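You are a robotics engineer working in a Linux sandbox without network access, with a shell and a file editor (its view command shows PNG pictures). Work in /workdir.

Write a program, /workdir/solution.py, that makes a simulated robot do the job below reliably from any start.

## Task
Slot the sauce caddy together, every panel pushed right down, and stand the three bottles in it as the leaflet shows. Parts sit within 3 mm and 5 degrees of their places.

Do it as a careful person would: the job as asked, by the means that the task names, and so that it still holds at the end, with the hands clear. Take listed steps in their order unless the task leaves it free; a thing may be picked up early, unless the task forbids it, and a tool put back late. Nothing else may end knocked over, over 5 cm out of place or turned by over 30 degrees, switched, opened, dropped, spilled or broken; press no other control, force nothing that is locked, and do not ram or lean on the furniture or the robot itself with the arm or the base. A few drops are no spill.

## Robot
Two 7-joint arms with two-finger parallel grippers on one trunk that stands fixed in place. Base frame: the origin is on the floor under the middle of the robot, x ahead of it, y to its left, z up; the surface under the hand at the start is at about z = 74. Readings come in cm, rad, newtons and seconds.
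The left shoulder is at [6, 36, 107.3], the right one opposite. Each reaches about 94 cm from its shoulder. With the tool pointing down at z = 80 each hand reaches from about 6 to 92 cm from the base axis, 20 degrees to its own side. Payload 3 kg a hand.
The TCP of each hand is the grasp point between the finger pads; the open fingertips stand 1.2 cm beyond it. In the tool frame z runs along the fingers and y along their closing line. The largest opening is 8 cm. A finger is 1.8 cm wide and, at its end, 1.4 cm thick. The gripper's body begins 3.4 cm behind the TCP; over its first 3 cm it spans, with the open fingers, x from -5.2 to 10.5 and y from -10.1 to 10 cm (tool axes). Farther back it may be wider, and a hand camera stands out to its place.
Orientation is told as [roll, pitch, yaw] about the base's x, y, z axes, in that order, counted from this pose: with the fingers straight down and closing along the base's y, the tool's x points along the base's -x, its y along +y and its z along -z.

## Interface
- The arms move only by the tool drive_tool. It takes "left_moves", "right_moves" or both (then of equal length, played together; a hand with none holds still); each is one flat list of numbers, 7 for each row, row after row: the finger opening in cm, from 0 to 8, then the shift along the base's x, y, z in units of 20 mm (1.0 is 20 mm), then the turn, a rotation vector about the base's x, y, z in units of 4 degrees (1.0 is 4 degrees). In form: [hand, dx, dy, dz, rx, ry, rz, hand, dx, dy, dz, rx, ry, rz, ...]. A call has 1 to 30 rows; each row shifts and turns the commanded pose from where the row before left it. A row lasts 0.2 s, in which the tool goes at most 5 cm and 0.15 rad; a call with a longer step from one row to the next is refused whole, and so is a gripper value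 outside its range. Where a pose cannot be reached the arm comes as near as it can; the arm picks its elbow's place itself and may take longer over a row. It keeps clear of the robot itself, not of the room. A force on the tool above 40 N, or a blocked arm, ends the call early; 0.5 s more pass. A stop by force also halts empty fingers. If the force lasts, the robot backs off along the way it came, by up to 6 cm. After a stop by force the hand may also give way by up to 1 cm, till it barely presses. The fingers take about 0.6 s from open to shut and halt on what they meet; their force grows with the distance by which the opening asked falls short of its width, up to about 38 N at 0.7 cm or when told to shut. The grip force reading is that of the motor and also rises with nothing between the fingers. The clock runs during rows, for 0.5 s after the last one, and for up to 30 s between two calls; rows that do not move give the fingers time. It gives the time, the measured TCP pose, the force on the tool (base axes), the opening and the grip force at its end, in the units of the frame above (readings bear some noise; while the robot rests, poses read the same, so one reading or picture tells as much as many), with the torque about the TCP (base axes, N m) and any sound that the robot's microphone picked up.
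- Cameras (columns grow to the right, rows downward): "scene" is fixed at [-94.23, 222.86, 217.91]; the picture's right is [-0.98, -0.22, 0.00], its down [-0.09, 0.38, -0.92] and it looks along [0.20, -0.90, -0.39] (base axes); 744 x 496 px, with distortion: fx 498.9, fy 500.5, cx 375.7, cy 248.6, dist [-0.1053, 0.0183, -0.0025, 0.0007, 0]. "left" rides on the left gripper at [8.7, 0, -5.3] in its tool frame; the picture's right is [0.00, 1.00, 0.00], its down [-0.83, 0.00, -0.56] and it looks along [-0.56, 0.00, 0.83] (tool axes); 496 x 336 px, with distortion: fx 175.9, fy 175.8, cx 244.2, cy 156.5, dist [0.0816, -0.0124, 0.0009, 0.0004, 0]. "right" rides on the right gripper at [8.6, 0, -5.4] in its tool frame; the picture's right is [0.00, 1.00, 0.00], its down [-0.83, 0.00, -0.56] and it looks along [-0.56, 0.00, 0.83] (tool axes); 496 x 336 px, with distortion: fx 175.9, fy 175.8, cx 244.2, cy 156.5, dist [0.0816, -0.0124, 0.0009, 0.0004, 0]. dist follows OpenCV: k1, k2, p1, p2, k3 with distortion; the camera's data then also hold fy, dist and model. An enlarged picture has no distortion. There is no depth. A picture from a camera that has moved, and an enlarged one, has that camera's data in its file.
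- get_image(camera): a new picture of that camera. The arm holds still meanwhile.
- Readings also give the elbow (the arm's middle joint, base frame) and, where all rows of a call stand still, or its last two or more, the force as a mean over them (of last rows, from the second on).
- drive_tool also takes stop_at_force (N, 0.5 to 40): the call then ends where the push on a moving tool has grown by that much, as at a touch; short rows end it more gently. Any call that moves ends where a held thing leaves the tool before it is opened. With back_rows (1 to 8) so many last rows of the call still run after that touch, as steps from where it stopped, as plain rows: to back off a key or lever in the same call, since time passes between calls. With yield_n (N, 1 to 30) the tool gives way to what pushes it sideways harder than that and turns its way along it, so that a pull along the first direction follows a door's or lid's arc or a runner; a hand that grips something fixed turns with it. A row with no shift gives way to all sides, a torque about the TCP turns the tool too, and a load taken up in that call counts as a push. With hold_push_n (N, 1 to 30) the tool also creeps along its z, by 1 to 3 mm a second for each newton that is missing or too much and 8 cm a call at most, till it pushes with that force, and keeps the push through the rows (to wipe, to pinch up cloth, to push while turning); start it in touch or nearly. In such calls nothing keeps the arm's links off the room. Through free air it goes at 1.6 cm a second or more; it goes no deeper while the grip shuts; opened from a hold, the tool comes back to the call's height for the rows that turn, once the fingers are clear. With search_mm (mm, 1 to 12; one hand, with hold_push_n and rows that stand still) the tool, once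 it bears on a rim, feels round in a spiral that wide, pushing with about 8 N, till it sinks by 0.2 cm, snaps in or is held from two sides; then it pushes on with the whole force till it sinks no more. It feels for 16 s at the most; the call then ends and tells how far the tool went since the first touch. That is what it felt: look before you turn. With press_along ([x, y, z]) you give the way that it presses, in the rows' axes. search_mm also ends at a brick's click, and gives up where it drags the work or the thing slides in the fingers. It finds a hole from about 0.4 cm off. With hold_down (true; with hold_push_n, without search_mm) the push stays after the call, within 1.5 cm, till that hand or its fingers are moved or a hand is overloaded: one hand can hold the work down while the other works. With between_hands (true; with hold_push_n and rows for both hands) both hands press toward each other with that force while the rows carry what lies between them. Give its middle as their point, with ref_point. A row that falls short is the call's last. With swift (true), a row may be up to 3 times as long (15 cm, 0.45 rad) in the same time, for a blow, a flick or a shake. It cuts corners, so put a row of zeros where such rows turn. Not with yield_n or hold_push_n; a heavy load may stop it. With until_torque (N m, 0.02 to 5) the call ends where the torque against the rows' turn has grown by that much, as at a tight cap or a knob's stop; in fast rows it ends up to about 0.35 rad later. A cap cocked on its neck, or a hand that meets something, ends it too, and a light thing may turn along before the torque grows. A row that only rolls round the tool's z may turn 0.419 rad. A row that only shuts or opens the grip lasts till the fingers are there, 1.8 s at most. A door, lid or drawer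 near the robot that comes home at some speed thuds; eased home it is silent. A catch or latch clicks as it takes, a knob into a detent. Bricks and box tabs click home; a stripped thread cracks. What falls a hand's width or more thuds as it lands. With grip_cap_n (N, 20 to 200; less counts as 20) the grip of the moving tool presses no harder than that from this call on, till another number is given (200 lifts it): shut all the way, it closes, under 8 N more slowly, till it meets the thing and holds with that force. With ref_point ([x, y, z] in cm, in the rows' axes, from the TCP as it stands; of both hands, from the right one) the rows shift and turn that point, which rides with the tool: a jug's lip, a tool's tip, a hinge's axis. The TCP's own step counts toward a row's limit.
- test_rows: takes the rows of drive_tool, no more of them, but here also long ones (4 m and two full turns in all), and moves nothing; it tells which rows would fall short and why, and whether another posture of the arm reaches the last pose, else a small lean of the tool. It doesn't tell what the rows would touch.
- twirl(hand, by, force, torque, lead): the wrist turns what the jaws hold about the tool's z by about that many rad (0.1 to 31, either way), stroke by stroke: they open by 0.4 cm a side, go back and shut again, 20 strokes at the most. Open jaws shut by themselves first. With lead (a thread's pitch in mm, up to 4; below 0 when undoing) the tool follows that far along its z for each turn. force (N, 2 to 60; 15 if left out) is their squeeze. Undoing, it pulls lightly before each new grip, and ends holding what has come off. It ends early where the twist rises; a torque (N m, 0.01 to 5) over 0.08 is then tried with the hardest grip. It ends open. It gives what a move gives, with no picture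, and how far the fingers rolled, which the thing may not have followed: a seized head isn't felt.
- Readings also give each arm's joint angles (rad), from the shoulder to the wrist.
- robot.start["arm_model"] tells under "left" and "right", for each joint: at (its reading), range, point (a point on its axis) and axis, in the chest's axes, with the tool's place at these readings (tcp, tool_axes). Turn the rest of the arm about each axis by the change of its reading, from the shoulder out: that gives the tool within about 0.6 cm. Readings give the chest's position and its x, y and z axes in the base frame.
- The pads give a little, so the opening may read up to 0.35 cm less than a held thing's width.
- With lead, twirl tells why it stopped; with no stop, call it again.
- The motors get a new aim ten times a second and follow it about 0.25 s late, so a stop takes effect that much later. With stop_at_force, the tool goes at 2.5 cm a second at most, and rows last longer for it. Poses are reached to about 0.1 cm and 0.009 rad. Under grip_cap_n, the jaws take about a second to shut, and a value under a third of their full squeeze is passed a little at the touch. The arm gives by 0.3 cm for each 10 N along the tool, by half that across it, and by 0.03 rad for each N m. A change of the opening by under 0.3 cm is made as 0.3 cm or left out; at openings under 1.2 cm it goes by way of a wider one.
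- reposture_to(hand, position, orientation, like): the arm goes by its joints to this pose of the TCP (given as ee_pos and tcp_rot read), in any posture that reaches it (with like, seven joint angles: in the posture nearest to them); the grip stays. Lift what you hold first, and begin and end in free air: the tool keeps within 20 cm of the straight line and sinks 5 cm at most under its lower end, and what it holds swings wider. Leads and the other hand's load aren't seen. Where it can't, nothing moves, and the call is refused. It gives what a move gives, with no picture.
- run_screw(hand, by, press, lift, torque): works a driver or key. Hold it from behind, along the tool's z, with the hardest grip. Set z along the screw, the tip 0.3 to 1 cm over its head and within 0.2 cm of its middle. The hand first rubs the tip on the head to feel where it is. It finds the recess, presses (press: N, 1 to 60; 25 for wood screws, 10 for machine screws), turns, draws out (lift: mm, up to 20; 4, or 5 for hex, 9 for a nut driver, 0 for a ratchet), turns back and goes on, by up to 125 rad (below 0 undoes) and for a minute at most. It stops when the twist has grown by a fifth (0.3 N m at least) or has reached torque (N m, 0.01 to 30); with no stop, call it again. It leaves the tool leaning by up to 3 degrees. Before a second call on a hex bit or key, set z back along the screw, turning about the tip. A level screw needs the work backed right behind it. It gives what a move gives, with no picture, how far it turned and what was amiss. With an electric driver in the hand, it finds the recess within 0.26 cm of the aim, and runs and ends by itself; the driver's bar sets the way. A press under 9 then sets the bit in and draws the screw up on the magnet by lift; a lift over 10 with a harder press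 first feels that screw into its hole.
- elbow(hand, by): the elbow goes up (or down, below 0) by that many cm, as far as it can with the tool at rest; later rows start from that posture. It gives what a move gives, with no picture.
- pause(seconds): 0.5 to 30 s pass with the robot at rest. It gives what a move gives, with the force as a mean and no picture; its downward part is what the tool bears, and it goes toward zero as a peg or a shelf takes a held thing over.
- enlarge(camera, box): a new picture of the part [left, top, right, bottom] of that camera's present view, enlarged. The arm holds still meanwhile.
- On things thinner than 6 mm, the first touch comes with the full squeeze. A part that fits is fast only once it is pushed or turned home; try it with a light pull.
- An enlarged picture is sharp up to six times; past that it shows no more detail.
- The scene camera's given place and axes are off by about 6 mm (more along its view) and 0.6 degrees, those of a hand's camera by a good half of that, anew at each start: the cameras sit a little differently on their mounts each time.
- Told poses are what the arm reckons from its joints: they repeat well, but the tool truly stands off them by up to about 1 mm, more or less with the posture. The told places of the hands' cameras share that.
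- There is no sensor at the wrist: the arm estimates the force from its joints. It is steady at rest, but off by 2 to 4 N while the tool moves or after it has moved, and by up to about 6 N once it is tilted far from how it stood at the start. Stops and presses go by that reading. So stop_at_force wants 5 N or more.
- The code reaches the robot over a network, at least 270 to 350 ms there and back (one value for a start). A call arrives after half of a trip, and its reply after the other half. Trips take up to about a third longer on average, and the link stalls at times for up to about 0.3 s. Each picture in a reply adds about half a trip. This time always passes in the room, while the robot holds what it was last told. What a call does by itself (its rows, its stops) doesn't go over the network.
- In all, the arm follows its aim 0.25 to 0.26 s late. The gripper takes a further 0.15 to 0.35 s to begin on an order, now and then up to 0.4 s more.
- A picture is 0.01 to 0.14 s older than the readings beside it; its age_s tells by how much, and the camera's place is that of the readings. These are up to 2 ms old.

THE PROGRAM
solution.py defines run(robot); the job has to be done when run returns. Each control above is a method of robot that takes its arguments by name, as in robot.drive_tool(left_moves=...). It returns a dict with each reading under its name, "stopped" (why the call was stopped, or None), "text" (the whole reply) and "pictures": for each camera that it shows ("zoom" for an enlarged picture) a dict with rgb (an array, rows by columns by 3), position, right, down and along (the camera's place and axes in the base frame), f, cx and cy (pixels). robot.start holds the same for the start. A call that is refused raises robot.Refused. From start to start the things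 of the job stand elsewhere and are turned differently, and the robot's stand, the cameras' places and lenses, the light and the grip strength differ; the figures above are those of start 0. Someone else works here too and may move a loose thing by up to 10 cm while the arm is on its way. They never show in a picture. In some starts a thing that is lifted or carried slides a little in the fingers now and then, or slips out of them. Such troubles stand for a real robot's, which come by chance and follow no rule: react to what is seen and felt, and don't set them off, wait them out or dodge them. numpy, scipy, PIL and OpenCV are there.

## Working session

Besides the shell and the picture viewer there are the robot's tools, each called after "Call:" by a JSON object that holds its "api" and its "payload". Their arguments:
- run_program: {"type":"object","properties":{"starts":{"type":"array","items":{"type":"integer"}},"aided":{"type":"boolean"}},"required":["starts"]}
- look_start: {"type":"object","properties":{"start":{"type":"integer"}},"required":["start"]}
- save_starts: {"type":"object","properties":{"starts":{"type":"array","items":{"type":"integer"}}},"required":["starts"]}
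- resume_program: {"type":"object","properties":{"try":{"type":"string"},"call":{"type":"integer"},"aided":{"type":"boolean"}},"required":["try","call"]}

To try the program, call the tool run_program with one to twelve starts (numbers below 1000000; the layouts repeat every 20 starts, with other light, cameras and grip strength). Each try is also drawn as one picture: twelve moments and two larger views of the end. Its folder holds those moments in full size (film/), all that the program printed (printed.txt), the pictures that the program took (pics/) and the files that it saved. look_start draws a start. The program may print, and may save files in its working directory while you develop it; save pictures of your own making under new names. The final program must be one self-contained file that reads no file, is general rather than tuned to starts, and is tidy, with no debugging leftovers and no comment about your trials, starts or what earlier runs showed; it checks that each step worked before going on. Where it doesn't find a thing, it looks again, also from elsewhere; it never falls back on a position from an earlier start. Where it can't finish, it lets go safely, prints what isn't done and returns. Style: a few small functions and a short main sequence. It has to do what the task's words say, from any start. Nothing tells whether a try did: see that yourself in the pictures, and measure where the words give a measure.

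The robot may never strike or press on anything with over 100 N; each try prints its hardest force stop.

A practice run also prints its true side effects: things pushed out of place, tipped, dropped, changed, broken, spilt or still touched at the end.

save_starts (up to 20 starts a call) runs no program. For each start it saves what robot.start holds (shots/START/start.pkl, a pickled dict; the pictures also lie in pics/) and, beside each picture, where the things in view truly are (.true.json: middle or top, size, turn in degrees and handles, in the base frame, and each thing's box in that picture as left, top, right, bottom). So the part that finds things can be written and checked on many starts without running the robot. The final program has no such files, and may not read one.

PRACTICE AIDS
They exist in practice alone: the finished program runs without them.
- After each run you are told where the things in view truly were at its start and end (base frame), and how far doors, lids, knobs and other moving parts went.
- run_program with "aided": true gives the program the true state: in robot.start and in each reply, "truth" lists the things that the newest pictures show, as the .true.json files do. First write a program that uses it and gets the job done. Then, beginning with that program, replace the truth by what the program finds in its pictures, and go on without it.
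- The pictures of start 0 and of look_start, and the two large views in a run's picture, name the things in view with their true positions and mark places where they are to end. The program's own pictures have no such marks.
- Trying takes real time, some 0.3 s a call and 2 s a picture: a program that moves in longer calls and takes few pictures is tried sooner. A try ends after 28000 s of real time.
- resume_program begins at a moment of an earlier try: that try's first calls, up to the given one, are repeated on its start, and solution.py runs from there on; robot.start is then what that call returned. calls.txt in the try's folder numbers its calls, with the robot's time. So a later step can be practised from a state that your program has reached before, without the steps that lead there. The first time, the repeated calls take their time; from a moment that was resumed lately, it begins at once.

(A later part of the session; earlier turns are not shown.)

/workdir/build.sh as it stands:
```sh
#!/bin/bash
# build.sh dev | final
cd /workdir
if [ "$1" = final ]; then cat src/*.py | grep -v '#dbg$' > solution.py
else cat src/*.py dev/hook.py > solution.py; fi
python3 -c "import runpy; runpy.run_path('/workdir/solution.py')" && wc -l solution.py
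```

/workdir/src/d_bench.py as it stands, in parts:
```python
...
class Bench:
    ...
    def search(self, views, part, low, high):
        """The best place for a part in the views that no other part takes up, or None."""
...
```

```bash
cd /workdir; ./build.sh dev; cat > dev/digest.py <<'E'
import sys,re,glob
for pat in sys.argv[1:]:
  for f in sorted(glob.glob('/workdir/runs/'+pat+'*/log.txt')):
    print('#####',f.split('/')[-2]); line=''
    for l in open(f):
        l=re.sub(r'\s+',' ',l.strip()).replace('[ ','[').replace(' ]',']').replace('-0. ','0 ').replace('0. ','0 ')
        tag,_,r=l.partition(' ')
        if r.startswith(('drive','pic ','pick view','find_caddy','leaflet','floor ','aim','calibrated','test_rows')):
            if r.startswith('drive') and 'STOP' in r and 'stop_at_force' not in r: line+=' !!'+r[:200]
            if r.startswith('test_rows'): line+='T'
            continue
        if r.startswith('search'):
            m=re.findall(r'\[([^\]]*)\]',r); q=[float(x) for x in m[-1].split()]
            if q[0]<.62: line+=' <%s %.2f>'%(r.split()[1],q[0])
        elif r.startswith('====='): print(line); line=tag+' '+r[6:10]
        elif r.startswith('plan'): m=re.search(r'(left|right) (\S+) grip \[(\S+) \S+ \S+ \S+ (\S+)',r); line+=' %s c%s x%s l%s'%(m[1][0],m[2],m[3],m[4])
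        elif r.startswith('held'): m=re.search(r'\[(\S+) \S+ (\S+) \S+ (\S+) \S+\] (\S+)',r); line+=' h(%s %s %s|%s)'%m.groups()
        elif r.startswith('left'): line+=' L'+r[5:]
        else: line+=' '+(tag+' ' if 'TROUBLE' in r or not r else '')+r[:160]
    print(line)
E
```

```text
957 solution.py
```

Call:
{"api": "run_program", "payload": {"starts": [0,6,18,5], "aided": true}}

```text
start 0: the program ran to its end; ended at 573 s after 280 calls; force stops 0; side effects: none; picture: runs/016_start0/film.png
truly, at the start (base frame, cm): caddy floor middle [63.0, -0.6, 74.7], turned 14.0 degrees; end panel middle [51.0, 32.4, 78.2], turned -86.0 degrees; divider panel middle [51.6, 23.2, 78.2], turned -86.0 degrees; divider panel middle [51.9, 18.6, 78.2], turned -86.0 degrees; end panel middle [51.3, 27.8, 78.2], turned -86.0 degrees; side rail middle [50.6, -29.5, 77.7], turned -117.0 degrees; side rail middle [56.0, -32.2, 77.7], turned -117.0 degrees; handle panel middle [63.1, -35.8, 81.5], turned -117.0 degrees; ketchup bottle middle [66.9, 17.2, 82.1], turned 51.0 degrees; mustard bottle middle [71.0, 49.0, 76.4], turned 5.0 degrees; mayonnaise bottle middle [68.9, 26.6, 82.1], turned -86.0 degrees; sauce caddy leaflet middle [91.3, -6.9, 87.3], turned -97.0 degrees; caddy divider board middle [58.0, 25.9, 75.4], turned -86.0 degrees; caddy rail board middle [59.5, -34.0, 75.2], turned -117.0 degrees
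truly, at the end (base frame, cm): caddy floor middle [63.0, -0.5, 74.7], turned 15.0 degrees; end panel middle [53.1, -3.1, 77.6], turned -165.0 degrees; divider panel middle [59.7, -1.4, 77.6], turned -165.0 degrees; divider panel middle [66.3, 0.4, 77.6], turned -165.0 degrees; end panel middle [72.9, 2.1, 77.6], turned -165.0 degrees; side rail middle [64.6, -6.5, 78.2], turned -165.0 degrees; side rail middle [61.4, 5.5, 78.2], turned -165.0 degrees; handle panel middle [63.0, -0.5, 82.0], turned -165.0 degrees; ketchup bottle middle [68.7, 4.1, 82.6], turned 21.0 degrees; mustard bottle middle [62.2, 2.5, 82.6], turned -139.0 degrees; mayonnaise bottle middle [55.8, 0.8, 82.6], turned -41.0 degrees; caddy rail board middle [59.4, -34.0, 75.2], turned -117.0 degrees

start 6: the program ran to its end; ended at 143 s after 52 calls; force stops 0; side effects: none; picture: runs/016_start6/film.png
truly, at the start (base frame, cm): caddy floor middle [69.6, -5.3, 74.7], turned -178.0 degrees; end panel middle [57.4, 33.3, 78.2], turned -97.0 degrees; divider panel middle [56.3, 24.1, 78.2], turned -97.0 degrees; divider panel middle [55.8, 19.6, 78.2], turned -97.0 degrees; end panel middle [56.8, 28.7, 78.2], turned -97.0 degrees; side rail middle [57.1, -29.4, 77.7], turned -101.0 degrees; side rail middle [63.0, -30.6, 77.7], turned -101.0 degrees; handle panel middle [70.9, -32.1, 81.5], turned -101.0 degrees; ketchup bottle middle [70.7, 15.1, 82.1], turned 54.0 degrees; mustard bottle middle [72.9, 34.7, 82.1], turned 89.0 degrees; mayonnaise bottle middle [74.0, 24.4, 82.1], turned -97.0 degrees; caddy divider board middle [63.0, 25.7, 75.4], turned -97.0 degrees; caddy rail board middle [66.9, -31.3, 75.2], turned -101.0 degrees; sauce caddy leaflet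 middle [95.2, -13.8, 87.3], turned -93.0 degrees
truly, at the end (base frame, cm): caddy floor middle [69.6, -5.3, 74.7], turned -178.0 degrees; end panel middle [57.4, 33.3, 78.2], turned -97.0 degrees; divider panel middle [56.3, 24.2, 78.2], turned -97.0 degrees; divider panel middle [55.8, 19.6, 78.2], turned -97.0 degrees; end panel middle [56.8, 28.7, 78.2], turned -97.0 degrees; side rail middle [57.1, -29.4, 77.7], turned -101.0 degrees; side rail middle [63.0, -30.6, 77.7], turned -101.0 degrees; handle panel middle [70.9, -32.1, 81.5], turned -101.0 degrees; ketchup bottle middle [70.7, 15.1, 82.1], turned 54.0 degrees; mustard bottle middle [72.9, 34.7, 82.1], turned 89.0 degrees; mayonnaise bottle middle [74.0, 24.4, 82.1], turned -97.0 degrees; caddy divider board middle [63.0, 25.7, 75.4], turned -97.0 degrees
the left hand was stopped on its way

start 18: the program ran to its end; ended at 558 s after 269 calls; force stops 0; side effects: none; picture: runs/016_start18/film.png
truly, at the start (base frame, cm): caddy floor middle [68.9, -16.1, 74.7], turned -86.0 degrees; end panel middle [56.2, 21.4, 78.2], turned -92.0 degrees; divider panel middle [55.9, 12.2, 78.2], turned -92.0 degrees; divider panel middle [55.7, 7.6, 78.2], turned -92.0 degrees; end panel middle [56.0, 16.8, 78.2], turned -92.0 degrees; side rail middle [57.3, -45.7, 77.7], turned -94.0 degrees; side rail middle [63.2, -46.1, 77.7], turned -94.0 degrees; handle panel middle [71.2, -46.7, 81.5], turned -94.0 degrees; ketchup bottle middle [77.7, 6.0, 82.1], turned -91.0 degrees; mustard bottle middle [74.2, 24.4, 82.1], turned -13.0 degrees; mayonnaise bottle middle [73.4, 13.8, 82.1], turned -92.0 degrees; caddy divider board middle [62.4, 14.2, 75.4], turned -92.0 degrees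; caddy rail board middle [67.2, -46.4, 75.2], turned -94.0 degrees
truly, at the end (base frame, cm): caddy floor middle [68.8, -16.3, 74.7], turned -87.0 degrees; end panel middle [68.3, -6.1, 77.6], turned -87.0 degrees; divider panel middle [69.1, -19.7, 77.6], turned -87.0 degrees; divider panel middle [68.7, -12.9, 77.6], turned -87.0 degrees; end panel middle [69.5, -26.4, 77.6], turned -87.0 degrees; side rail middle [75.0, -15.9, 78.2], turned -87.0 degrees; side rail middle [62.7, -16.6, 78.2], turned -87.0 degrees; handle panel middle [68.8, -16.2, 82.0], turned -87.0 degrees; ketchup bottle middle [65.5, -9.5, 82.6], turned -61.0 degrees; mustard bottle middle [65.8, -16.4, 82.6], turned 20.0 degrees; mayonnaise bottle middle [66.1, -23.2, 82.6], turned -134.0 degrees

start 5: the program ran to its end; ended at 560 s after 267 calls; force stops 0; side effects: none; picture: runs/016_start5/film.png
truly, at the start (base frame, cm): caddy floor middle [58.5, -1.3, 74.7], turned -177.0 degrees; end panel middle [52.2, 43.2, 78.2], turned -92.0 degrees; divider panel middle [51.9, 34.0, 78.2], turned -92.0 degrees; divider panel middle [51.8, 29.4, 78.2], turned -92.0 degrees; end panel middle [52.1, 38.6, 78.2], turned -92.0 degrees; side rail middle [56.7, -29.8, 77.7], turned -89.0 degrees; side rail middle [62.7, -29.7, 77.7], turned -89.0 degrees; handle panel middle [70.7, -29.6, 81.5], turned -89.0 degrees; ketchup bottle middle [72.6, 26.7, 82.1], turned -56.0 degrees; mustard bottle middle [64.7, 43.1, 82.1], turned -159.0 degrees; mayonnaise bottle middle [69.5, 35.8, 82.1], turned -92.0 degrees; caddy divider board middle [58.5, 36.1, 75.4], turned -92.0 degrees; caddy rail board middle [66.7, -29.7, 75.2], turned -89.0 degrees
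truly, at the end (base frame, cm): caddy floor middle [58.4, -1.1, 74.7], turned -177.0 degrees; end panel middle [48.2, -1.6, 77.6], turned -177.0 degrees; divider panel middle [55.0, -1.2, 77.6], turned -177.0 degrees; divider panel middle [61.8, -0.9, 77.6], turned -177.0 degrees; end panel middle [68.6, -0.6, 77.6], turned -177.0 degrees; side rail middle [58.7, -7.2, 78.2], turned -177.0 degrees; side rail middle [58.1, 5.1, 78.2], turned -177.0 degrees; handle panel middle [58.4, -1.0, 82.0], turned -177.0 degrees; ketchup bottle middle [65.0, 2.5, 82.6], turned -113.0 degrees; mustard bottle middle [58.4, 1.9, 82.6], turned 128.0 degrees; mayonnaise bottle middle [51.6, 1.6, 82.6], turned -59.0 degrees; caddy divider board middle [58.5, 36.2, 75.4], turned -92.0 degrees
truly, parts that move: dehumidifier fan turns from 0 (shut) to 360 (open) degrees: -0 at the start, -0 to -0 on the way, -0 at the end
```

```bash
cd /workdir; python3 dev/digest.py 016
```

```text
##### 016_start0

43|104 divi l c0.3 x0 l0 h(0.02 -4.18 0.03|0.8) h(0.02 -4.25 0.48|0.81) h(0.02 -4.27 0.5|0.74) L0.46 proud [-0.03 -0.03]
67|171 divi l c0.35 x0 l0 h(0.03 -4.16 0.28|0.82) h(0 -4.19 0.75|0.79) h(0.01 -4.2 0.74|0.72) L0.52 proud [0 -0.01]
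93|217 end  l c0.2 x0 l0 h(-0.03 -4.2 0.38|0.83) h(-0.02 -4.23 0.64|0.87) h(-0.02 -4.24 0.64|0.89) L0.49 proud [-0.02 -0.04]
117|259 end  l c0.95 x0 l0 h(-0.01 -4.19 0.13|0.83) h(-0.01 -4.25 0.53|0.84) h(-0.01 -4.25 0.53|0.85) L0.48 proud [-0.02 -0.02]
141|302 hand r c0.78 x-2.6 l0 h(2.64 -12.15 0.3|0.85) h(2.55 -12.17 1.15|0.79) h(2.58 -12.14 0.87|0.79) L0.59 proud [0.]
166|354 side r c3.77 x-8.3 l-15. h(6.76 -6.67 15.19|0.92) h(6.76 -6.77 15.64|0.91) h(6.79 -6.72 15.35|0.93) L-0.02 proud [-0.02 -0.04]
190|399 side r c3.89 x-8.3 l-15. h(6.98 -6.7 15.02|0.88) h(7.03 -6.81 15.11|0.96) h(7.03 -6.82 15.19|0.94) L0.02 proud [0.01]
211|438 ketc l c0.31 x0 l0 h(-0.03 -11.83 -0.12|0.68) h(0.14 -11.91 -0.42|0.71) h(-0.1 -11.76 -0.49|0.63) L0.87
229|475 must l c7.98 x0 l-55. h(-9.66 -6.89 54.46|0.75) h(-9.36 -7.13 54.04|0.78) l c5.16 x0 l-15. h(-2.45 -11.8 12.59|0.78) h(-3.05 -11.53 14.24|0.68) h(-3.12 -11.47 14.36|0.7) L0.76
262|539 mayo l c3.05 x0 l0 h(-0.08 -11.8 -0.59|0.67) h(-0.05 -11.9 0.08|0.68) h(-0.15 -11.77 -0.7|0.7) L0.79 real 676 s cpu 92 s
##### 016_start18

43|103 divi r c1.76 x0 l0 h(-0.1 -4.38 0.36|0.74) h(-0.07 -4.4 0.26|0.81) h(-0.07 -4.39 0.18|0.82) L0.53 proud [0.15 0.18]
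68|177 divi r c1.65 x0 l0 h(0.07 -4.27 0|0.76) h(0.08 -4.27 -0.03|0.8) h(0.07 -4.27 -0.03|0.76) L0.55 proud [0.17 0.22]
92|216 end  r c2.08 x0 l0 h(0.06 -4.25 0.22|0.82) h(0.06 -4.25 0.21|0.83) h(0.06 -4.25 0.18|0.8) L0.54 proud [0.16 0.19]
116|256 end  l c1.32 x0 l0 h(-0.04 -4.24 0.06|0.81) h(-0.04 -4.24 0.07|0.89) h(-0.05 -4.25 0.15|0.91) L0.52 proud [0.07 0.05]
143|308 hand r c1.24 x-2.6 l0 h(2.7 -12.01 0.26|0.83) h(2.65 -12.03 0.49|0.86) h(2.65 -12.05 0.59|0.91) L0.59 proud [0.16]
166|353 side r c4.55 x-8.3 l-15. h(6.84 -6.71 15.05|0.93) h(6.83 -6.76 15.34|0.87) h(6.87 -6.55 14.38|0.82) L0.01 proud [0.11 0.11]
191|399 side r c4.41 x-8.3 l-15. h(6.89 -6.66 14.94|0.93) h(6.87 -6.71 15.23|0.91) h(6.89 -6.68 15.04|0.95) L-0.09 proud [0.14 0.13]
215|445 ketc l c1.92 x0 l-15. h(-2.69 -11.62 13.41|0.7) h(-2.82 -11.57 13.7|0.64) h(-3.15 -11.41 14.63|0.77) L0.78
233|483 must l c6.36 x0 l-30 h(-5.98 -10.48 31.2|0.71) h(-5.98 -10.47 31.|0.73) h(-5.99 -10.45 30.79|0.82) L0.59
250|514 mayo r c7.28 x0 l-30 h(-5.96 -10.48 30.57|0.8) h(-5.98 -10.46 30.59|0.71) h(-6. -10.45 30.51|0.7) L0.54 real 644 s cpu 89 s
##### 016_start5

43|108 divi l c0.21 x0 l0 h(-0.08 -4.19 0.16|0.72) h(-0.08 -4.2 0.1|0.71) h(-0.08 -4.19 0.13|0.72) L0.56 proud [0.09 0.07]
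67|175 divi l c0.18 x0 l0 h(0.01 -4.26 0.12|0.76) h(0.01 -4.26 0.02|0.77) h(0.01 -4.24 -0.05|0.74) L0.58 proud [0.1 0.11]
91|217 end  l c0.14 x0 l0 h(0 -4.25 -0.12|0.77) h(-0.01 -4.23 -0.16|0.82) h(-0.01 -4.24 -0.26|0.79) L0.54 proud [0.11 0.1]
117|265 end  l c0.48 x0 l0 h(0.08 -4.23 -0.19|0.79) h(0.08 -4.23 -0.16|0.79) h(0.08 -4.22 -0.27|0.81) L0.56 proud [0.09 0.09]
141|309 hand r c1.14 x-2.6 l0 h(2.63 -12.27 -0.31|0.84) h(2.69 -11.96 -0.91|0.79) h(2.7 -11.94 -1.09|0.83) L0.83 proud [0.18]
164|357 side r c4.22 x-8.3 l-15. h(6.84 -6.68 15.04|0.85) h(6.81 -6.68 15.19|0.89) h(6.83 -6.7 15.19|0.95) L-0.1 proud [0.13 0.12]
188|403 side r c4.34 x-8.3 l-15. h(6.8 -6.59 14.65|0.89) h(6.89 -6.53 14.|0.84) h(6.85 -6.67 14.72|0.9) L-0.06 proud [0.16 0.14]
212|452 ketc l c0.16 x0 l0 h(0.93 -12. -3.12|0.68) h(0.51 -11.89 -2.|0.71) h(-0.15 -11.67 -0.65|0.54) L0.89
230|490 must l c5.21 x0 l-15. h(-3.09 -11.45 14.49|0.64) h(-3.1 -11.43 14.51|0.62) h(-3.19 -11.39 14.76|0.64) L0.79
247|522 mayo l c2.91 x0 l0 h(0.05 -11.95 -0.23|0.69) h(0.04 -11.94 -0.23|0.72) h(-0.03 -11.95 0.21|0.74) L0.79 real 652 s cpu 96 s
##### 016_start6

42|102 divi l c0.68 x0 l0 h(0 -4.34 0.04|0.81) !!drive l 2 [56.5 24.16 83.25] [-6.7 0 0.] F [-2.0, 0.8, -0.5] w 0.0 16.2 STOP stopped in row 2 (left hand): the held thing left the tool; the commanded pose is now the 51|142 TROUBLE the left hand was stopped on its way real 186 s cpu 61 s
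```

```bash
cd /workdir; ls; wc -l src/* dev/*.py; cat build.sh; cat src/a_geometry.py
```

```text
build.sh
dev
pics
runs
shots
solution.py
src
start0
  207 src/a_geometry.py
  135 src/b1_view.py
   82 src/b2_search.py
   97 src/c_arm.py
  163 src/d_bench.py
  217 src/e_work.py
   54 dev/cal1.py
   10 dev/common.py
   20 dev/digest.py
   20 dev/geo.py
   56 dev/hook.py
   16 dev/mont.py
   37 dev/off.py
   26 dev/t1.py
   18 dev/t2.py
   25 dev/t3.py
   19 dev/t4.py
   12 dev/t5.py
   15 dev/t6.py
    7 dev/t7.py
   40 dev/xlib.py
 1276 total
#!/bin/bash
# build.sh dev | final
cd /workdir
if [ "$1" = final ]; then cat src/*.py | grep -v '#dbg$' > solution.py
else cat src/*.py dev/hook.py > solution.py; fi
python3 -c "import runpy; runpy.run_path('/workdir/solution.py')" && wc -l solution.py
"""Slot the sauce caddy together and stand the three bottles in it.

Lengths are in cm, angles in degrees, poses are 4 x 4 matrices. A hand's frame has its origin at
the TCP, z pointing back into the wrist, y along the closing line and the camera on its -x side.
A panel's frame has x along it and z up from the edge it stands on; a bottle's z is its axis.
"""
import itertools

import cv2
import numpy as np
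from numpy.linalg import inv, norm
from scipy.optimize import least_squares
from scipy.spatial.transform import Rotation


# ---------------------------------------------------------------- poses and shapes

def pose(x=0.0, y=0.0, z=0.0, yaw=0.0, pitch=0.0, roll=0.0):
    return poses(np.array([[x, y, z, yaw, pitch, roll]], float))[0]


def poses(rows):
    """One pose for each row of x, y, z, yaw, pitch, roll."""
    out = np.tile(np.eye(4), (len(rows), 1, 1))
    out[:, :3, :3] = Rotation.from_euler("ZYX", rows[:, 3:], degrees=True).as_matrix()
    out[:, :3, 3] = rows[:, :3]
    return out


def apply(T, points):
    return np.asarray(points) @ np.swapaxes(T[..., :3, :3], -1, -2) + T[..., None, :3, 3]


def six(T):
    """The x, y, z, yaw, pitch and roll of a pose."""
    return np.r_[T[:3, 3], np.degrees([np.arctan2(T[1, 0], T[0, 0]), -np.arcsin(np.clip(T[2, 0], -1, 1)),
                                       np.arctan2(T[2, 1], T[2, 2])])]


def apart(A, B):
    """The distance and the angle between two poses."""
    return norm(A[:3, 3] - B[:3, 3]), np.degrees(Rotation.from_matrix(A[:3, :3].T @ B[:3, :3]).magnitude())


def raised(T, by):
    return pose(z=by) @ T


def along(outline, spacing):
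    """Points spread over the sides of a closed outline, and the sides' directions there."""
    points, directions = [], []
    for a, b in zip(outline, np.roll(outline, -1, axis=0)):
        n = max(1, int(norm(b - a) / spacing))
        points += [a + (b - a) * (i + 0.5) / n for i in range(n)]
        directions += [(b - a) / norm(b - a)] * n
    return np.array(points), np.array(directions)


class Plate:
    """A flat outline with a thickness. axes names the outline's two axes, then the third."""

    CELL, BORDER = 0.05, 3.0

    def __init__(self, outline, thickness, axes=(0, 2, 1), holes=()):
        self.loops = [np.array(loop, float) for loop in (outline, *holes)]
        self.half, self.axes = thickness / 2, list(axes)
        self.low = self.loops[0].min(0) - self.BORDER
        self.high = self.loops[0].max(0) + self.BORDER
        inside = np.zeros(((self.high - self.low)[::-1] / self.CELL).astype(int) + 2, np.uint8)
        cv2.fillPoly(inside, [np.rint((p - self.low) / self.CELL).astype(int) for p in self.loops], 1)
        out, into = (cv2.distanceTransform(m, cv2.DIST_L2, 5) for m in (1 - inside, inside))
        self.field = (out - np.maximum(into - 1, 0)) * self.CELL

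    def solid(self, flat, third):
        """Coordinates in the outline's plane and across it, as points of the part's frame."""
        return np.c_[flat, np.broadcast_to(third, len(flat))][:, np.argsort(self.axes)]

    def flat_distance(self, flat):
        near = np.clip(flat, self.low, self.high)
        i = np.rint((near - self.low) / self.CELL).astype(int)
        return self.field[i[..., 1], i[..., 0]] + norm(flat - near, axis=-1)

    def distance(self, points):
        """Signed distance from the surface, below zero inside."""
        a = self.flat_distance(points[..., self.axes[:2]])
        b = np.abs(points[..., self.axes[2]]) - self.half
        return np.where((a > 0) & (b > 0), np.hypot(a, b), np.maximum(a, b))

    def edges(self, eye):
        """Points on the part's edges, and the edges' directions there."""
        points, directions = [], []
        for loop in self.loops:
            flat, direction = along(loop, 0.6)
            points += [self.solid(flat, side * self.half) for side in (-1, 1)]
            points += [self.solid(loop, share * self.half) for share in (-0.5, -0.17, 0.17, 0.5)]
            directions += [self.solid(direction, 0)] * 2 + [self.solid(0 * loop, 1)] * 4
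        return np.vstack(points), np.vstack(directions)

    def filling(self, spacing):
        """A grid of points through the whole part."""
        low, high = self.low + self.BORDER, self.high - self.BORDER
        flat = np.array(list(itertools.product(*map(np.arange, low, high, [spacing] * 2))))
        flat = np.vstack([flat[self.flat_distance(flat) < 0], self.loops[0], along(self.loops[0], spacing)[0]])
        layers = np.linspace(-self.half, self.half, int(2 * self.half / spacing) + 2)
        return np.vstack([self.solid(flat, layer) for layer in layers])


class Round(Plate):
    """An outline that is mirrored about z, turned about that axis."""

    def __init__(self, outline, rims):
        super().__init__(outline, 0)
        self.rims = rims

    def distance(self, points):
        return self.flat_distance(np.stack([norm(points[..., :2], axis=-1), points[..., 2]], -1))

    def edges(self, eye):
        flat, direction = along(self.loops[0], 0.5)
        flat, direction = (a[np.abs(direction[:, 1]) > 0.9] for a in (flat, direction))
        r, slope = np.abs(flat[:, 0]), direction[:, 0] / direction[:, 1] * np.sign(flat[:, 0])
        cosine = np.clip((r + slope * (eye[2] - flat[:, 1])) / max(norm(eye[:2]), 0.01), -1, 1)
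        turn = np.arctan2(eye[1], eye[0]) + np.sign(flat[:, 0]) * np.arccos(cosine)
        spoke = np.c_[np.cos(turn), np.sin(turn)]
        points = [np.c_[spoke * r[:, None], flat[:, 1]]]
        directions = [np.c_[spoke * slope[:, None], np.ones(len(r))]]
        turn = np.radians(np.arange(0, 360, 12))
        for radius, height in self.rims:
            points.append(np.c_[radius * np.cos(turn), radius * np.sin(turn), height + 0 * turn])
            directions.append(np.c_[-np.sin(turn), np.cos(turn), 0 * turn])
        return np.vstack(points), np.vstack(directions)

    def filling(self, spacing):
        flat = self.solid(along(self.loops[0], spacing)[0], 0)
        return np.vstack([apply(pose(yaw=turn), flat) for turn in range(0, 180, 20)])


class Group:
    """Several solids (pairs of shape and pose) taken as one shape."""

    def __init__(self, solids):
        self.solids = solids

    def distance(self, points):
        return distance(self.solids, points)

    def edges(self, eye):
        each = [(T, *shape.edges(apply(inv(T), eye)[0])) for shape, T in self.solids]
        return np.vstack([apply(T, p) for T, p, _ in each]), np.vstack([d @ T[:3, :3].T for T, _, d in each])

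    def filling(self, spacing):
        return np.vstack([apply(T, shape.filling(spacing)) for shape, T in self.solids])


def rectangle(u0, u1, v0, v1):
    return [(u0, v0), (u1, v0), (u1, v1), (u0, v1)]


def mirrored(half):
    return half + [(-u, v) for u, v in reversed(half) if u]


def slot(u, mouth):
    """The corners of a bevelled slot that runs from the edge at height mouth to half height."""
    bevel = mouth + 0.3 * np.sign(PANEL_HEIGHT / 2 - mouth)
    side = [(0.59, mouth), (0.34, bevel), (0.34, PANEL_HEIGHT / 2)]
    return [(u - du, v) for du, v in side] + [(u + du, v) for du, v in reversed(side)]


# ---------------------------------------------------------------- the kit and the hands

PANEL_HEIGHT, TAB, FLOOR_THICKNESS, BOARD_THICKNESS = 5.6, 1.1, 1.4, 0.9
CAP_GRIP = 11.95
MORTISES = np.array([(x, y) for x in (-10.2, -3.4, 3.4, 10.2) for y in (-3.1, 3.1)])

FLOOR = Plate(rectangle(-12, 12, -7.8, 7.8), FLOOR_THICKNESS, (0, 1, 2),
              [rectangle(x - 0.34, x + 0.34, y - 1.24, y + 1.24) for x, y in MORTISES])
CROSS = Plate(mirrored([(1.9, 0), (1.9, -0.85), (2.15, -TAB), (4.05, -TAB), (4.3, -0.85), (4.3, 0),
                        (7.45, 0), (7.45, 5.6), *slot(6.2, 5.6)[::-1], *slot(0, 5.6)[:2:-1]]), 0.6)
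LONG_FOOT = [*slot(3.4, 0), *slot(10.2, 0), (11.6, 0), (11.6, 5.6)]
RAIL = Plate(mirrored(LONG_FOOT), 0.6)
HANDLE = Plate(mirrored(LONG_FOOT + [(7.5, 5.6), (5.0, 12.6), (4.2, 13.2)]), 0.6,
               holes=[mirrored([(3.2, 8.8), (3.75, 9.35), (3.75, 10.7), (3.2, 11.25)])])
BOTTLE = Round(mirrored([(2.1, 0), (2.4, 0.4), (2.4, 9.9), (1.93, 10.6), (1.93, 11.8), (0.52, 11.9),
                         (0.14, 14.5)]), rims=[(2.35, 0.3), (1.93, 10.65), (1.93, 11.75)])
LEAFLET = Plate(rectangle(-21, 21, 0, 30), 0.3)

FINGER = Plate([(0, -1.2), (1.0, -1.2), (1.5, -0.5), (1.6, 0.8), (2.7, 2.4), (2.7, 3.6), (1.0, 3.6),
                (0.9, 1.6), (0, 1.0)], 2.0, (1, 2, 0))
PALM = [Plate(mirrored([(1.7, 3.4), (2.4, 5.0), (2.8, 7.0), (2.8, 10.5)]), 20.4),
        Plate(rectangle(2.8, 5.2, 3.7, 8.1), 3.2),
        Plate(rectangle(-5.5, 5.5, 10.5, 26), 11)]
CAMERA = Plate([(-9.2, 4.4), (-7.2, 5.8), (-2.8, 8.4), (-2.8, 9.6), (-9.2, 8.3), (-11.2, 6.8)], 3.2)
HAND_CORNERS = np.vstack([shape.filling(30) for shape in (*PALM, CAMERA)])
FINGERTIPS = np.array([(x, y, -1.2) for x in (-1, 1) for y in (-5, 5)])


def fingers(hand, opening):
    """The two fingers of a hand at this pose, as pairs of shape and pose."""
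    return [(FINGER, hand @ pose(yaw=turn) @ pose(y=opening / 2)) for turn in (0, 180)]


def distance(solids, points):
    """Distance of the points from the nearest of the solids (pairs of shape and pose)."""
    return np.min([shape.distance(apply(inv(T), points)) for shape, T in solids], axis=0)
```

```bash
cd /workdir; cat src/b1_view.py src/b2_search.py
```

```text
# ---------------------------------------------------------------- pictures and fitting

class View:
    """One picture of a hand's camera."""

    def __init__(self, picture, arm):
        self.arm, self.opening = arm, arm.width
        self.told = np.eye(4)
        self.told[:3] = np.column_stack([picture[k] for k in ("right", "down", "along", "position")])
        self.focal = np.array([picture["f"], picture.get("fy", picture["f"])])
        self.centre = np.array([picture["cx"], picture["cy"]]) - 0.5
        self.dist = picture.get("dist", np.zeros(5))
        self.image = cv2.GaussianBlur(picture["rgb"].astype(np.float32), (0, 0), 0.8) + 15

    @property
    def camera(self):
        return self.told @ self.arm.camera_error

    @property
    def hand(self):
        return self.told @ inv(self.arm.mount)

    def project(self, points, camera=None):
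        """Pixel positions; those of points far outside the view are set to lie off the picture."""
        local = apply(inv(self.camera if camera is None else camera), points)
        depth = np.maximum(local[..., 2], 0.01)
        x, y = np.clip(local[..., 0] / depth, -2, 2), np.clip(local[..., 1] / depth, -1.4, 1.4)
        k1, k2, p1, p2, k3 = self.dist
        r2 = x * x + y * y
        gain = 1 + r2 * (k1 + r2 * (k2 + r2 * k3)) + 2 * (p1 * y + p2 * x)
        return np.stack([x * gain + p2 * r2, y * gain + p1 * r2], -1) * self.focal + self.centre

    def within(self, pixels):
        return np.all((pixels > 3) & (pixels < np.array(self.image.shape[1::-1]) - 4), axis=-1)

    def sample(self, pixels):
        """The picture's colours at a two-dimensional array of pixel positions."""
        return cv2.remap(self.image, pixels.astype(np.float32), None, cv2.INTER_LINEAR, borderMode=cv2.BORDER_REPLICATE)

    def tint(self, samples):
        """Red and blue against green, counted from the floor's wood as this camera shows it."""
        return np.log(samples[..., ::2] / samples[..., 1:2]) - self.arm.wood

    def sees(self, points, solids):
        """Which points lie in the picture and are hidden by neither the solids nor the hand."""
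        rays = self.camera[:3, 3] - points
        length = norm(rays, axis=1, keepdims=True)
        steps = np.minimum(np.r_[0.12, 0.25:20:0.35], length - 1) / length
        path = points[:, None] + rays[:, None] * steps[..., None]
        clear = distance(solids, path).min(1) > -0.02 if solids else True
        hand = fingers(self.hand, self.opening) + [(PALM[0], self.hand)]
        path = self.camera[:3, 3] - rays[:, None] * (np.minimum(np.arange(5, 13, 0.4), length - 0.2) / length)[..., None]
        return self.within(self.project(points)) & clear & (distance(hand, path).min(1) > 0.05)


class Outline:
    """The edges that a view should show of a shape at a pose, and those found across them."""

    def __init__(self, view, shape, T, solids, reach):
        points, directions = shape.edges(apply(inv(T), view.camera[:3, 3])[0])
        points, directions = apply(T, points), directions @ T[:3, :3].T
        seen = view.sees(points, solids + [(shape, T)])
        self.view, self.points, self.reach = view, points[seen], reach
        self.pixels = view.project(self.points)
        tangent = view.project(self.points + 0.01 * directions[seen]) - self.pixels
        tangent /= norm(tangent, axis=1, keepdims=True) + 1e-9
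        self.normals = tangent[:, ::-1] * [1, -1]
        self.strength = self.contrast = np.zeros((0, 2 * reach + 1))
        if seen.any():
            across = self.pixels[:, None] + self.normals[:, None] * np.arange(-reach - 1, reach + 2)[:, None]
            strip = np.mean([view.sample(across + t * tangent[:, None]) for t in (-1.5, 0, 1.5)], axis=0)
            self.strength = norm(strip[:, 2:] - strip[:, :-2], axis=2)
            self.contrast = norm(np.log(strip[:, 2:] / strip[:, :-2]), axis=2)

    def shifts(self, motions):
        """How many pixels each edge point goes across its edge under each rigid motion."""
        return ((self.view.project(apply(motions, self.points)) - self.pixels) * self.normals).sum(-1)

    def peaks(self):
        """For each step across the edges, a weight from 0 to 1 for a picture edge being there."""
        s = np.pad(self.strength, ((0, 0), (1, 1)), mode="edge")
        crest = (self.strength > s[:, :-2]) & (self.strength > s[:, 2:])
        return crest * self.contrast ** 2 / (self.contrast ** 2 + EDGE_CONTRAST ** 2)

    def support(self, motions, blur):
        """How well the picture's edges bear out each motion."""
        steps = np.arange(-self.reach, self.reach + 1)
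        near = np.exp(-0.5 * ((steps[:, None] - steps) / blur) ** 2)
        spread = (self.peaks()[:, None] * near).max(2)
        index = np.clip(np.rint(self.shifts(motions)).astype(int) + self.reach, 0, 2 * self.reach)
        spread[:, [0, -1]] = 0
        return spread[np.arange(len(spread)), index].sum(1)

    def offsets(self):
        """Offset in pixels of the likeliest picture edge at each point, and its weight."""
        steps = np.arange(-self.reach, self.reach + 1)
        weights = self.peaks() * np.exp(-0.5 * (steps / 2.0) ** 2)
        rows, best = np.arange(len(weights)), np.clip(weights.argmax(1), 1, 2 * self.reach - 1)
        a, b, c = (self.strength[rows, best + i] for i in (-1, 0, 1))
        return steps[best] + np.clip((c - a) / (2 * np.maximum(2 * b - a - c, 1e-6)), -1, 1), weights[rows, best]


EDGE_CONTRAST = 0.06


def fit(views, shape, T, spread, solids=(), frame=None, swell=0.0):
    """Move a shape from T, by up to spread in the axes of frame, till its edges match the views.

    It may seem thicker or thinner along its y by the share swell. Returns the pose and the share
    of the expected edges that the pictures show.
    """
    frame = T if frame is None else frame
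    spread, solids = np.array(spread, float), list(solids)
    rng = np.random.default_rng(0)
    for scale, reach, blur in ((1.0, 50, 3.0), (0.4, 22, 2.0), (0.15, 10, 1.2)):
        outlines = [Outline(view, shape, T, solids, reach) for view in views]
        tries = rng.uniform(-scale, scale, (2500, 6)) * np.linspace(0, 1, 2500)[:, None] ** 0.3
        motions = frame @ poses(tries * spread) @ inv(frame)
        best = motions[np.argmax(sum(o.support(motions, blur) for o in outlines))]
        T, frame = best @ T, best @ frame
    for _ in range(3):
        outlines = [Outline(view, shape, T, solids, 4) for view in views]
        offsets, weights = np.hstack([o.offsets() for o in outlines])
        if len(offsets) < 12:
            return T, 0.0
        probes = np.r_[frame @ poses(np.diag(spread) / 100) @ inv(frame), [T @ np.diag([1, 1 + swell / 100, 1, 1]) @ inv(T)]]
        slopes = np.hstack([o.shifts(probes) for o in outlines]).T * 100
        step = least_squares(lambda q: np.r_[weights * (slopes @ q - offsets), 2 * q], np.zeros(7),
                             loss="cauchy", f_scale=0.5).x
        motion = frame @ pose(*step[:6] * spread) @ inv(frame)
        T, frame = motion @ T, motion @ frame
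    return T, float(np.mean(weights * (np.abs(slopes @ step - offsets) < 1.2)))


def calibrate(arm, views, floor):
    """Find how the camera sits on its mount from views of the floor, and return the floor's pose."""
    seen_at = [fit([view], FLOOR, floor, (1.2, 1.2, 0.6, 2, 1, 1))[0] for view in views]
    values = np.r_[six(arm.camera_error), six(floor)[:4]]
    for _ in range(3):
        outlines = [Outline(view, FLOOR, T, [], 4) for view, T in zip(views, seen_at)]
        found = [(o, apply(inv(T), o.points), *o.offsets()) for o, T in zip(outlines, seen_at)]

        def misses(q):
            error, T = pose(*q[:6]), pose(*q[6:])
            return np.concatenate([q[:6]] + [
                weights * (((o.view.project(apply(T, points), o.view.told @ error) - o.pixels) * o.normals).sum(1) - offsets)
                for o, points, offsets, weights in found])

        values = least_squares(misses, values, loss="cauchy", f_scale=0.5).x
        arm.camera_error, seen_at = pose(*values[:6]), [pose(*values[6:])] * len(views)
    return seen_at[0]


def likeness(tints, tint):
    return np.exp(-0.5 * ((tints - tint) ** 2).sum(-1) / TINT_TOLERANCE ** 2).astype(np.float32)


def tints(views, shape, T, solids=()):
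    """The tints that the views show where they should show the shape."""
    points = apply(T, shape.filling(0.8))
    seen = [view.project(points[view.sees(points, list(solids))]) for view in views]
    return np.vstack([np.zeros((0, 2))] + [v.tint(v.sample(p[None]))[0] for v, p in zip(views, seen) if len(p)])


def oriented(image, contrast):
    """The directions of an image's edges as doubled angles, of length one where they are strong."""
    gx, gy = (np.atleast_3d(cv2.Sobel(image, -1, *d, scale=0.25)) for d in ((1, 0), (0, 1)))
    xx, yy, xy = (gx * gx).sum(2), (gy * gy).sum(2), (gx * gy).sum(2)
    return np.dstack([xx - yy, 2 * xy]) / (xx + yy + contrast ** 2)[..., None]


def level_grid(low, high, z):
    x, y = np.meshgrid(*map(np.arange, low, high, [GRID] * 2))
    return np.dstack([x, y, np.full(x.shape, z)])


def overlay(views, grid):
    """The edges and the tint that the views show, on average, at the points of a level grid."""
    total, weights = 0, 1e-6
    for view in views:
        pixels, rays = view.project(grid), grid - view.camera[:3, 3]
        image = view.sample(pixels)
        weight = (view.within(pixels) * -rays[..., 2] / norm(rays, axis=2) ** 2)[..., None]
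        total, weights = total + weight * np.dstack([oriented(np.log(image), 0.1), view.tint(image)]), weights + weight
    return (total / weights).astype(np.float32)


def candidates(views, shape, rest, levels, tint, turns, low, high, count=6):
    """The likeliest poses of a shape that rests like the pose rest, anywhere from low to high.

    Its level sections at the given heights are matched, at each turn, with the overlaid views.
    """
    radius = np.ceil(np.abs(apply(rest, shape.filling(2))[:, :2]).max()) + 1.5
    grids = [level_grid(np.array(low) - radius, np.array(high) + radius, z) for z in levels]
    layers = [overlay(views, grid) for grid in grids]
    scores = []
    for turn in turns:
        edges = colour = 0
        for z, layer in zip(levels, layers):
            gap = shape.distance(apply(inv(pose(yaw=turn) @ rest), level_grid([-radius] * 2, [radius + 0.01] * 2, z)))
            inside = cv2.GaussianBlur((gap < 0.01).astype(np.float32), (0, 0), 0.7)
            kernel = oriented(inside, 0.4)
            edges += cv2.matchTemplate(layer[..., :2].copy(), kernel / (kernel ** 2).sum(), cv2.TM_CCORR)
            colour += cv2.matchTemplate(likeness(layer[..., 2:], tint), inside / inside.sum(), cv2.TM_CCORR)
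        scores.append(edges * colour / len(levels) ** 2)
    best, turn = np.max(scores, axis=0), np.argmax(scores, axis=0)
    rows, columns = np.nonzero(best == cv2.dilate(best, np.ones((11, 11))))
    order = np.argsort(-best[rows, columns])[:count]
    return [(pose(low[0] + c * GRID, low[1] + r * GRID, 0, turns[turn[r, c]]) @ rest, best[r, c])
            for r, c in zip(rows[order], columns[order])]


GRID = 0.2
TINT_TOLERANCE = 0.13
```

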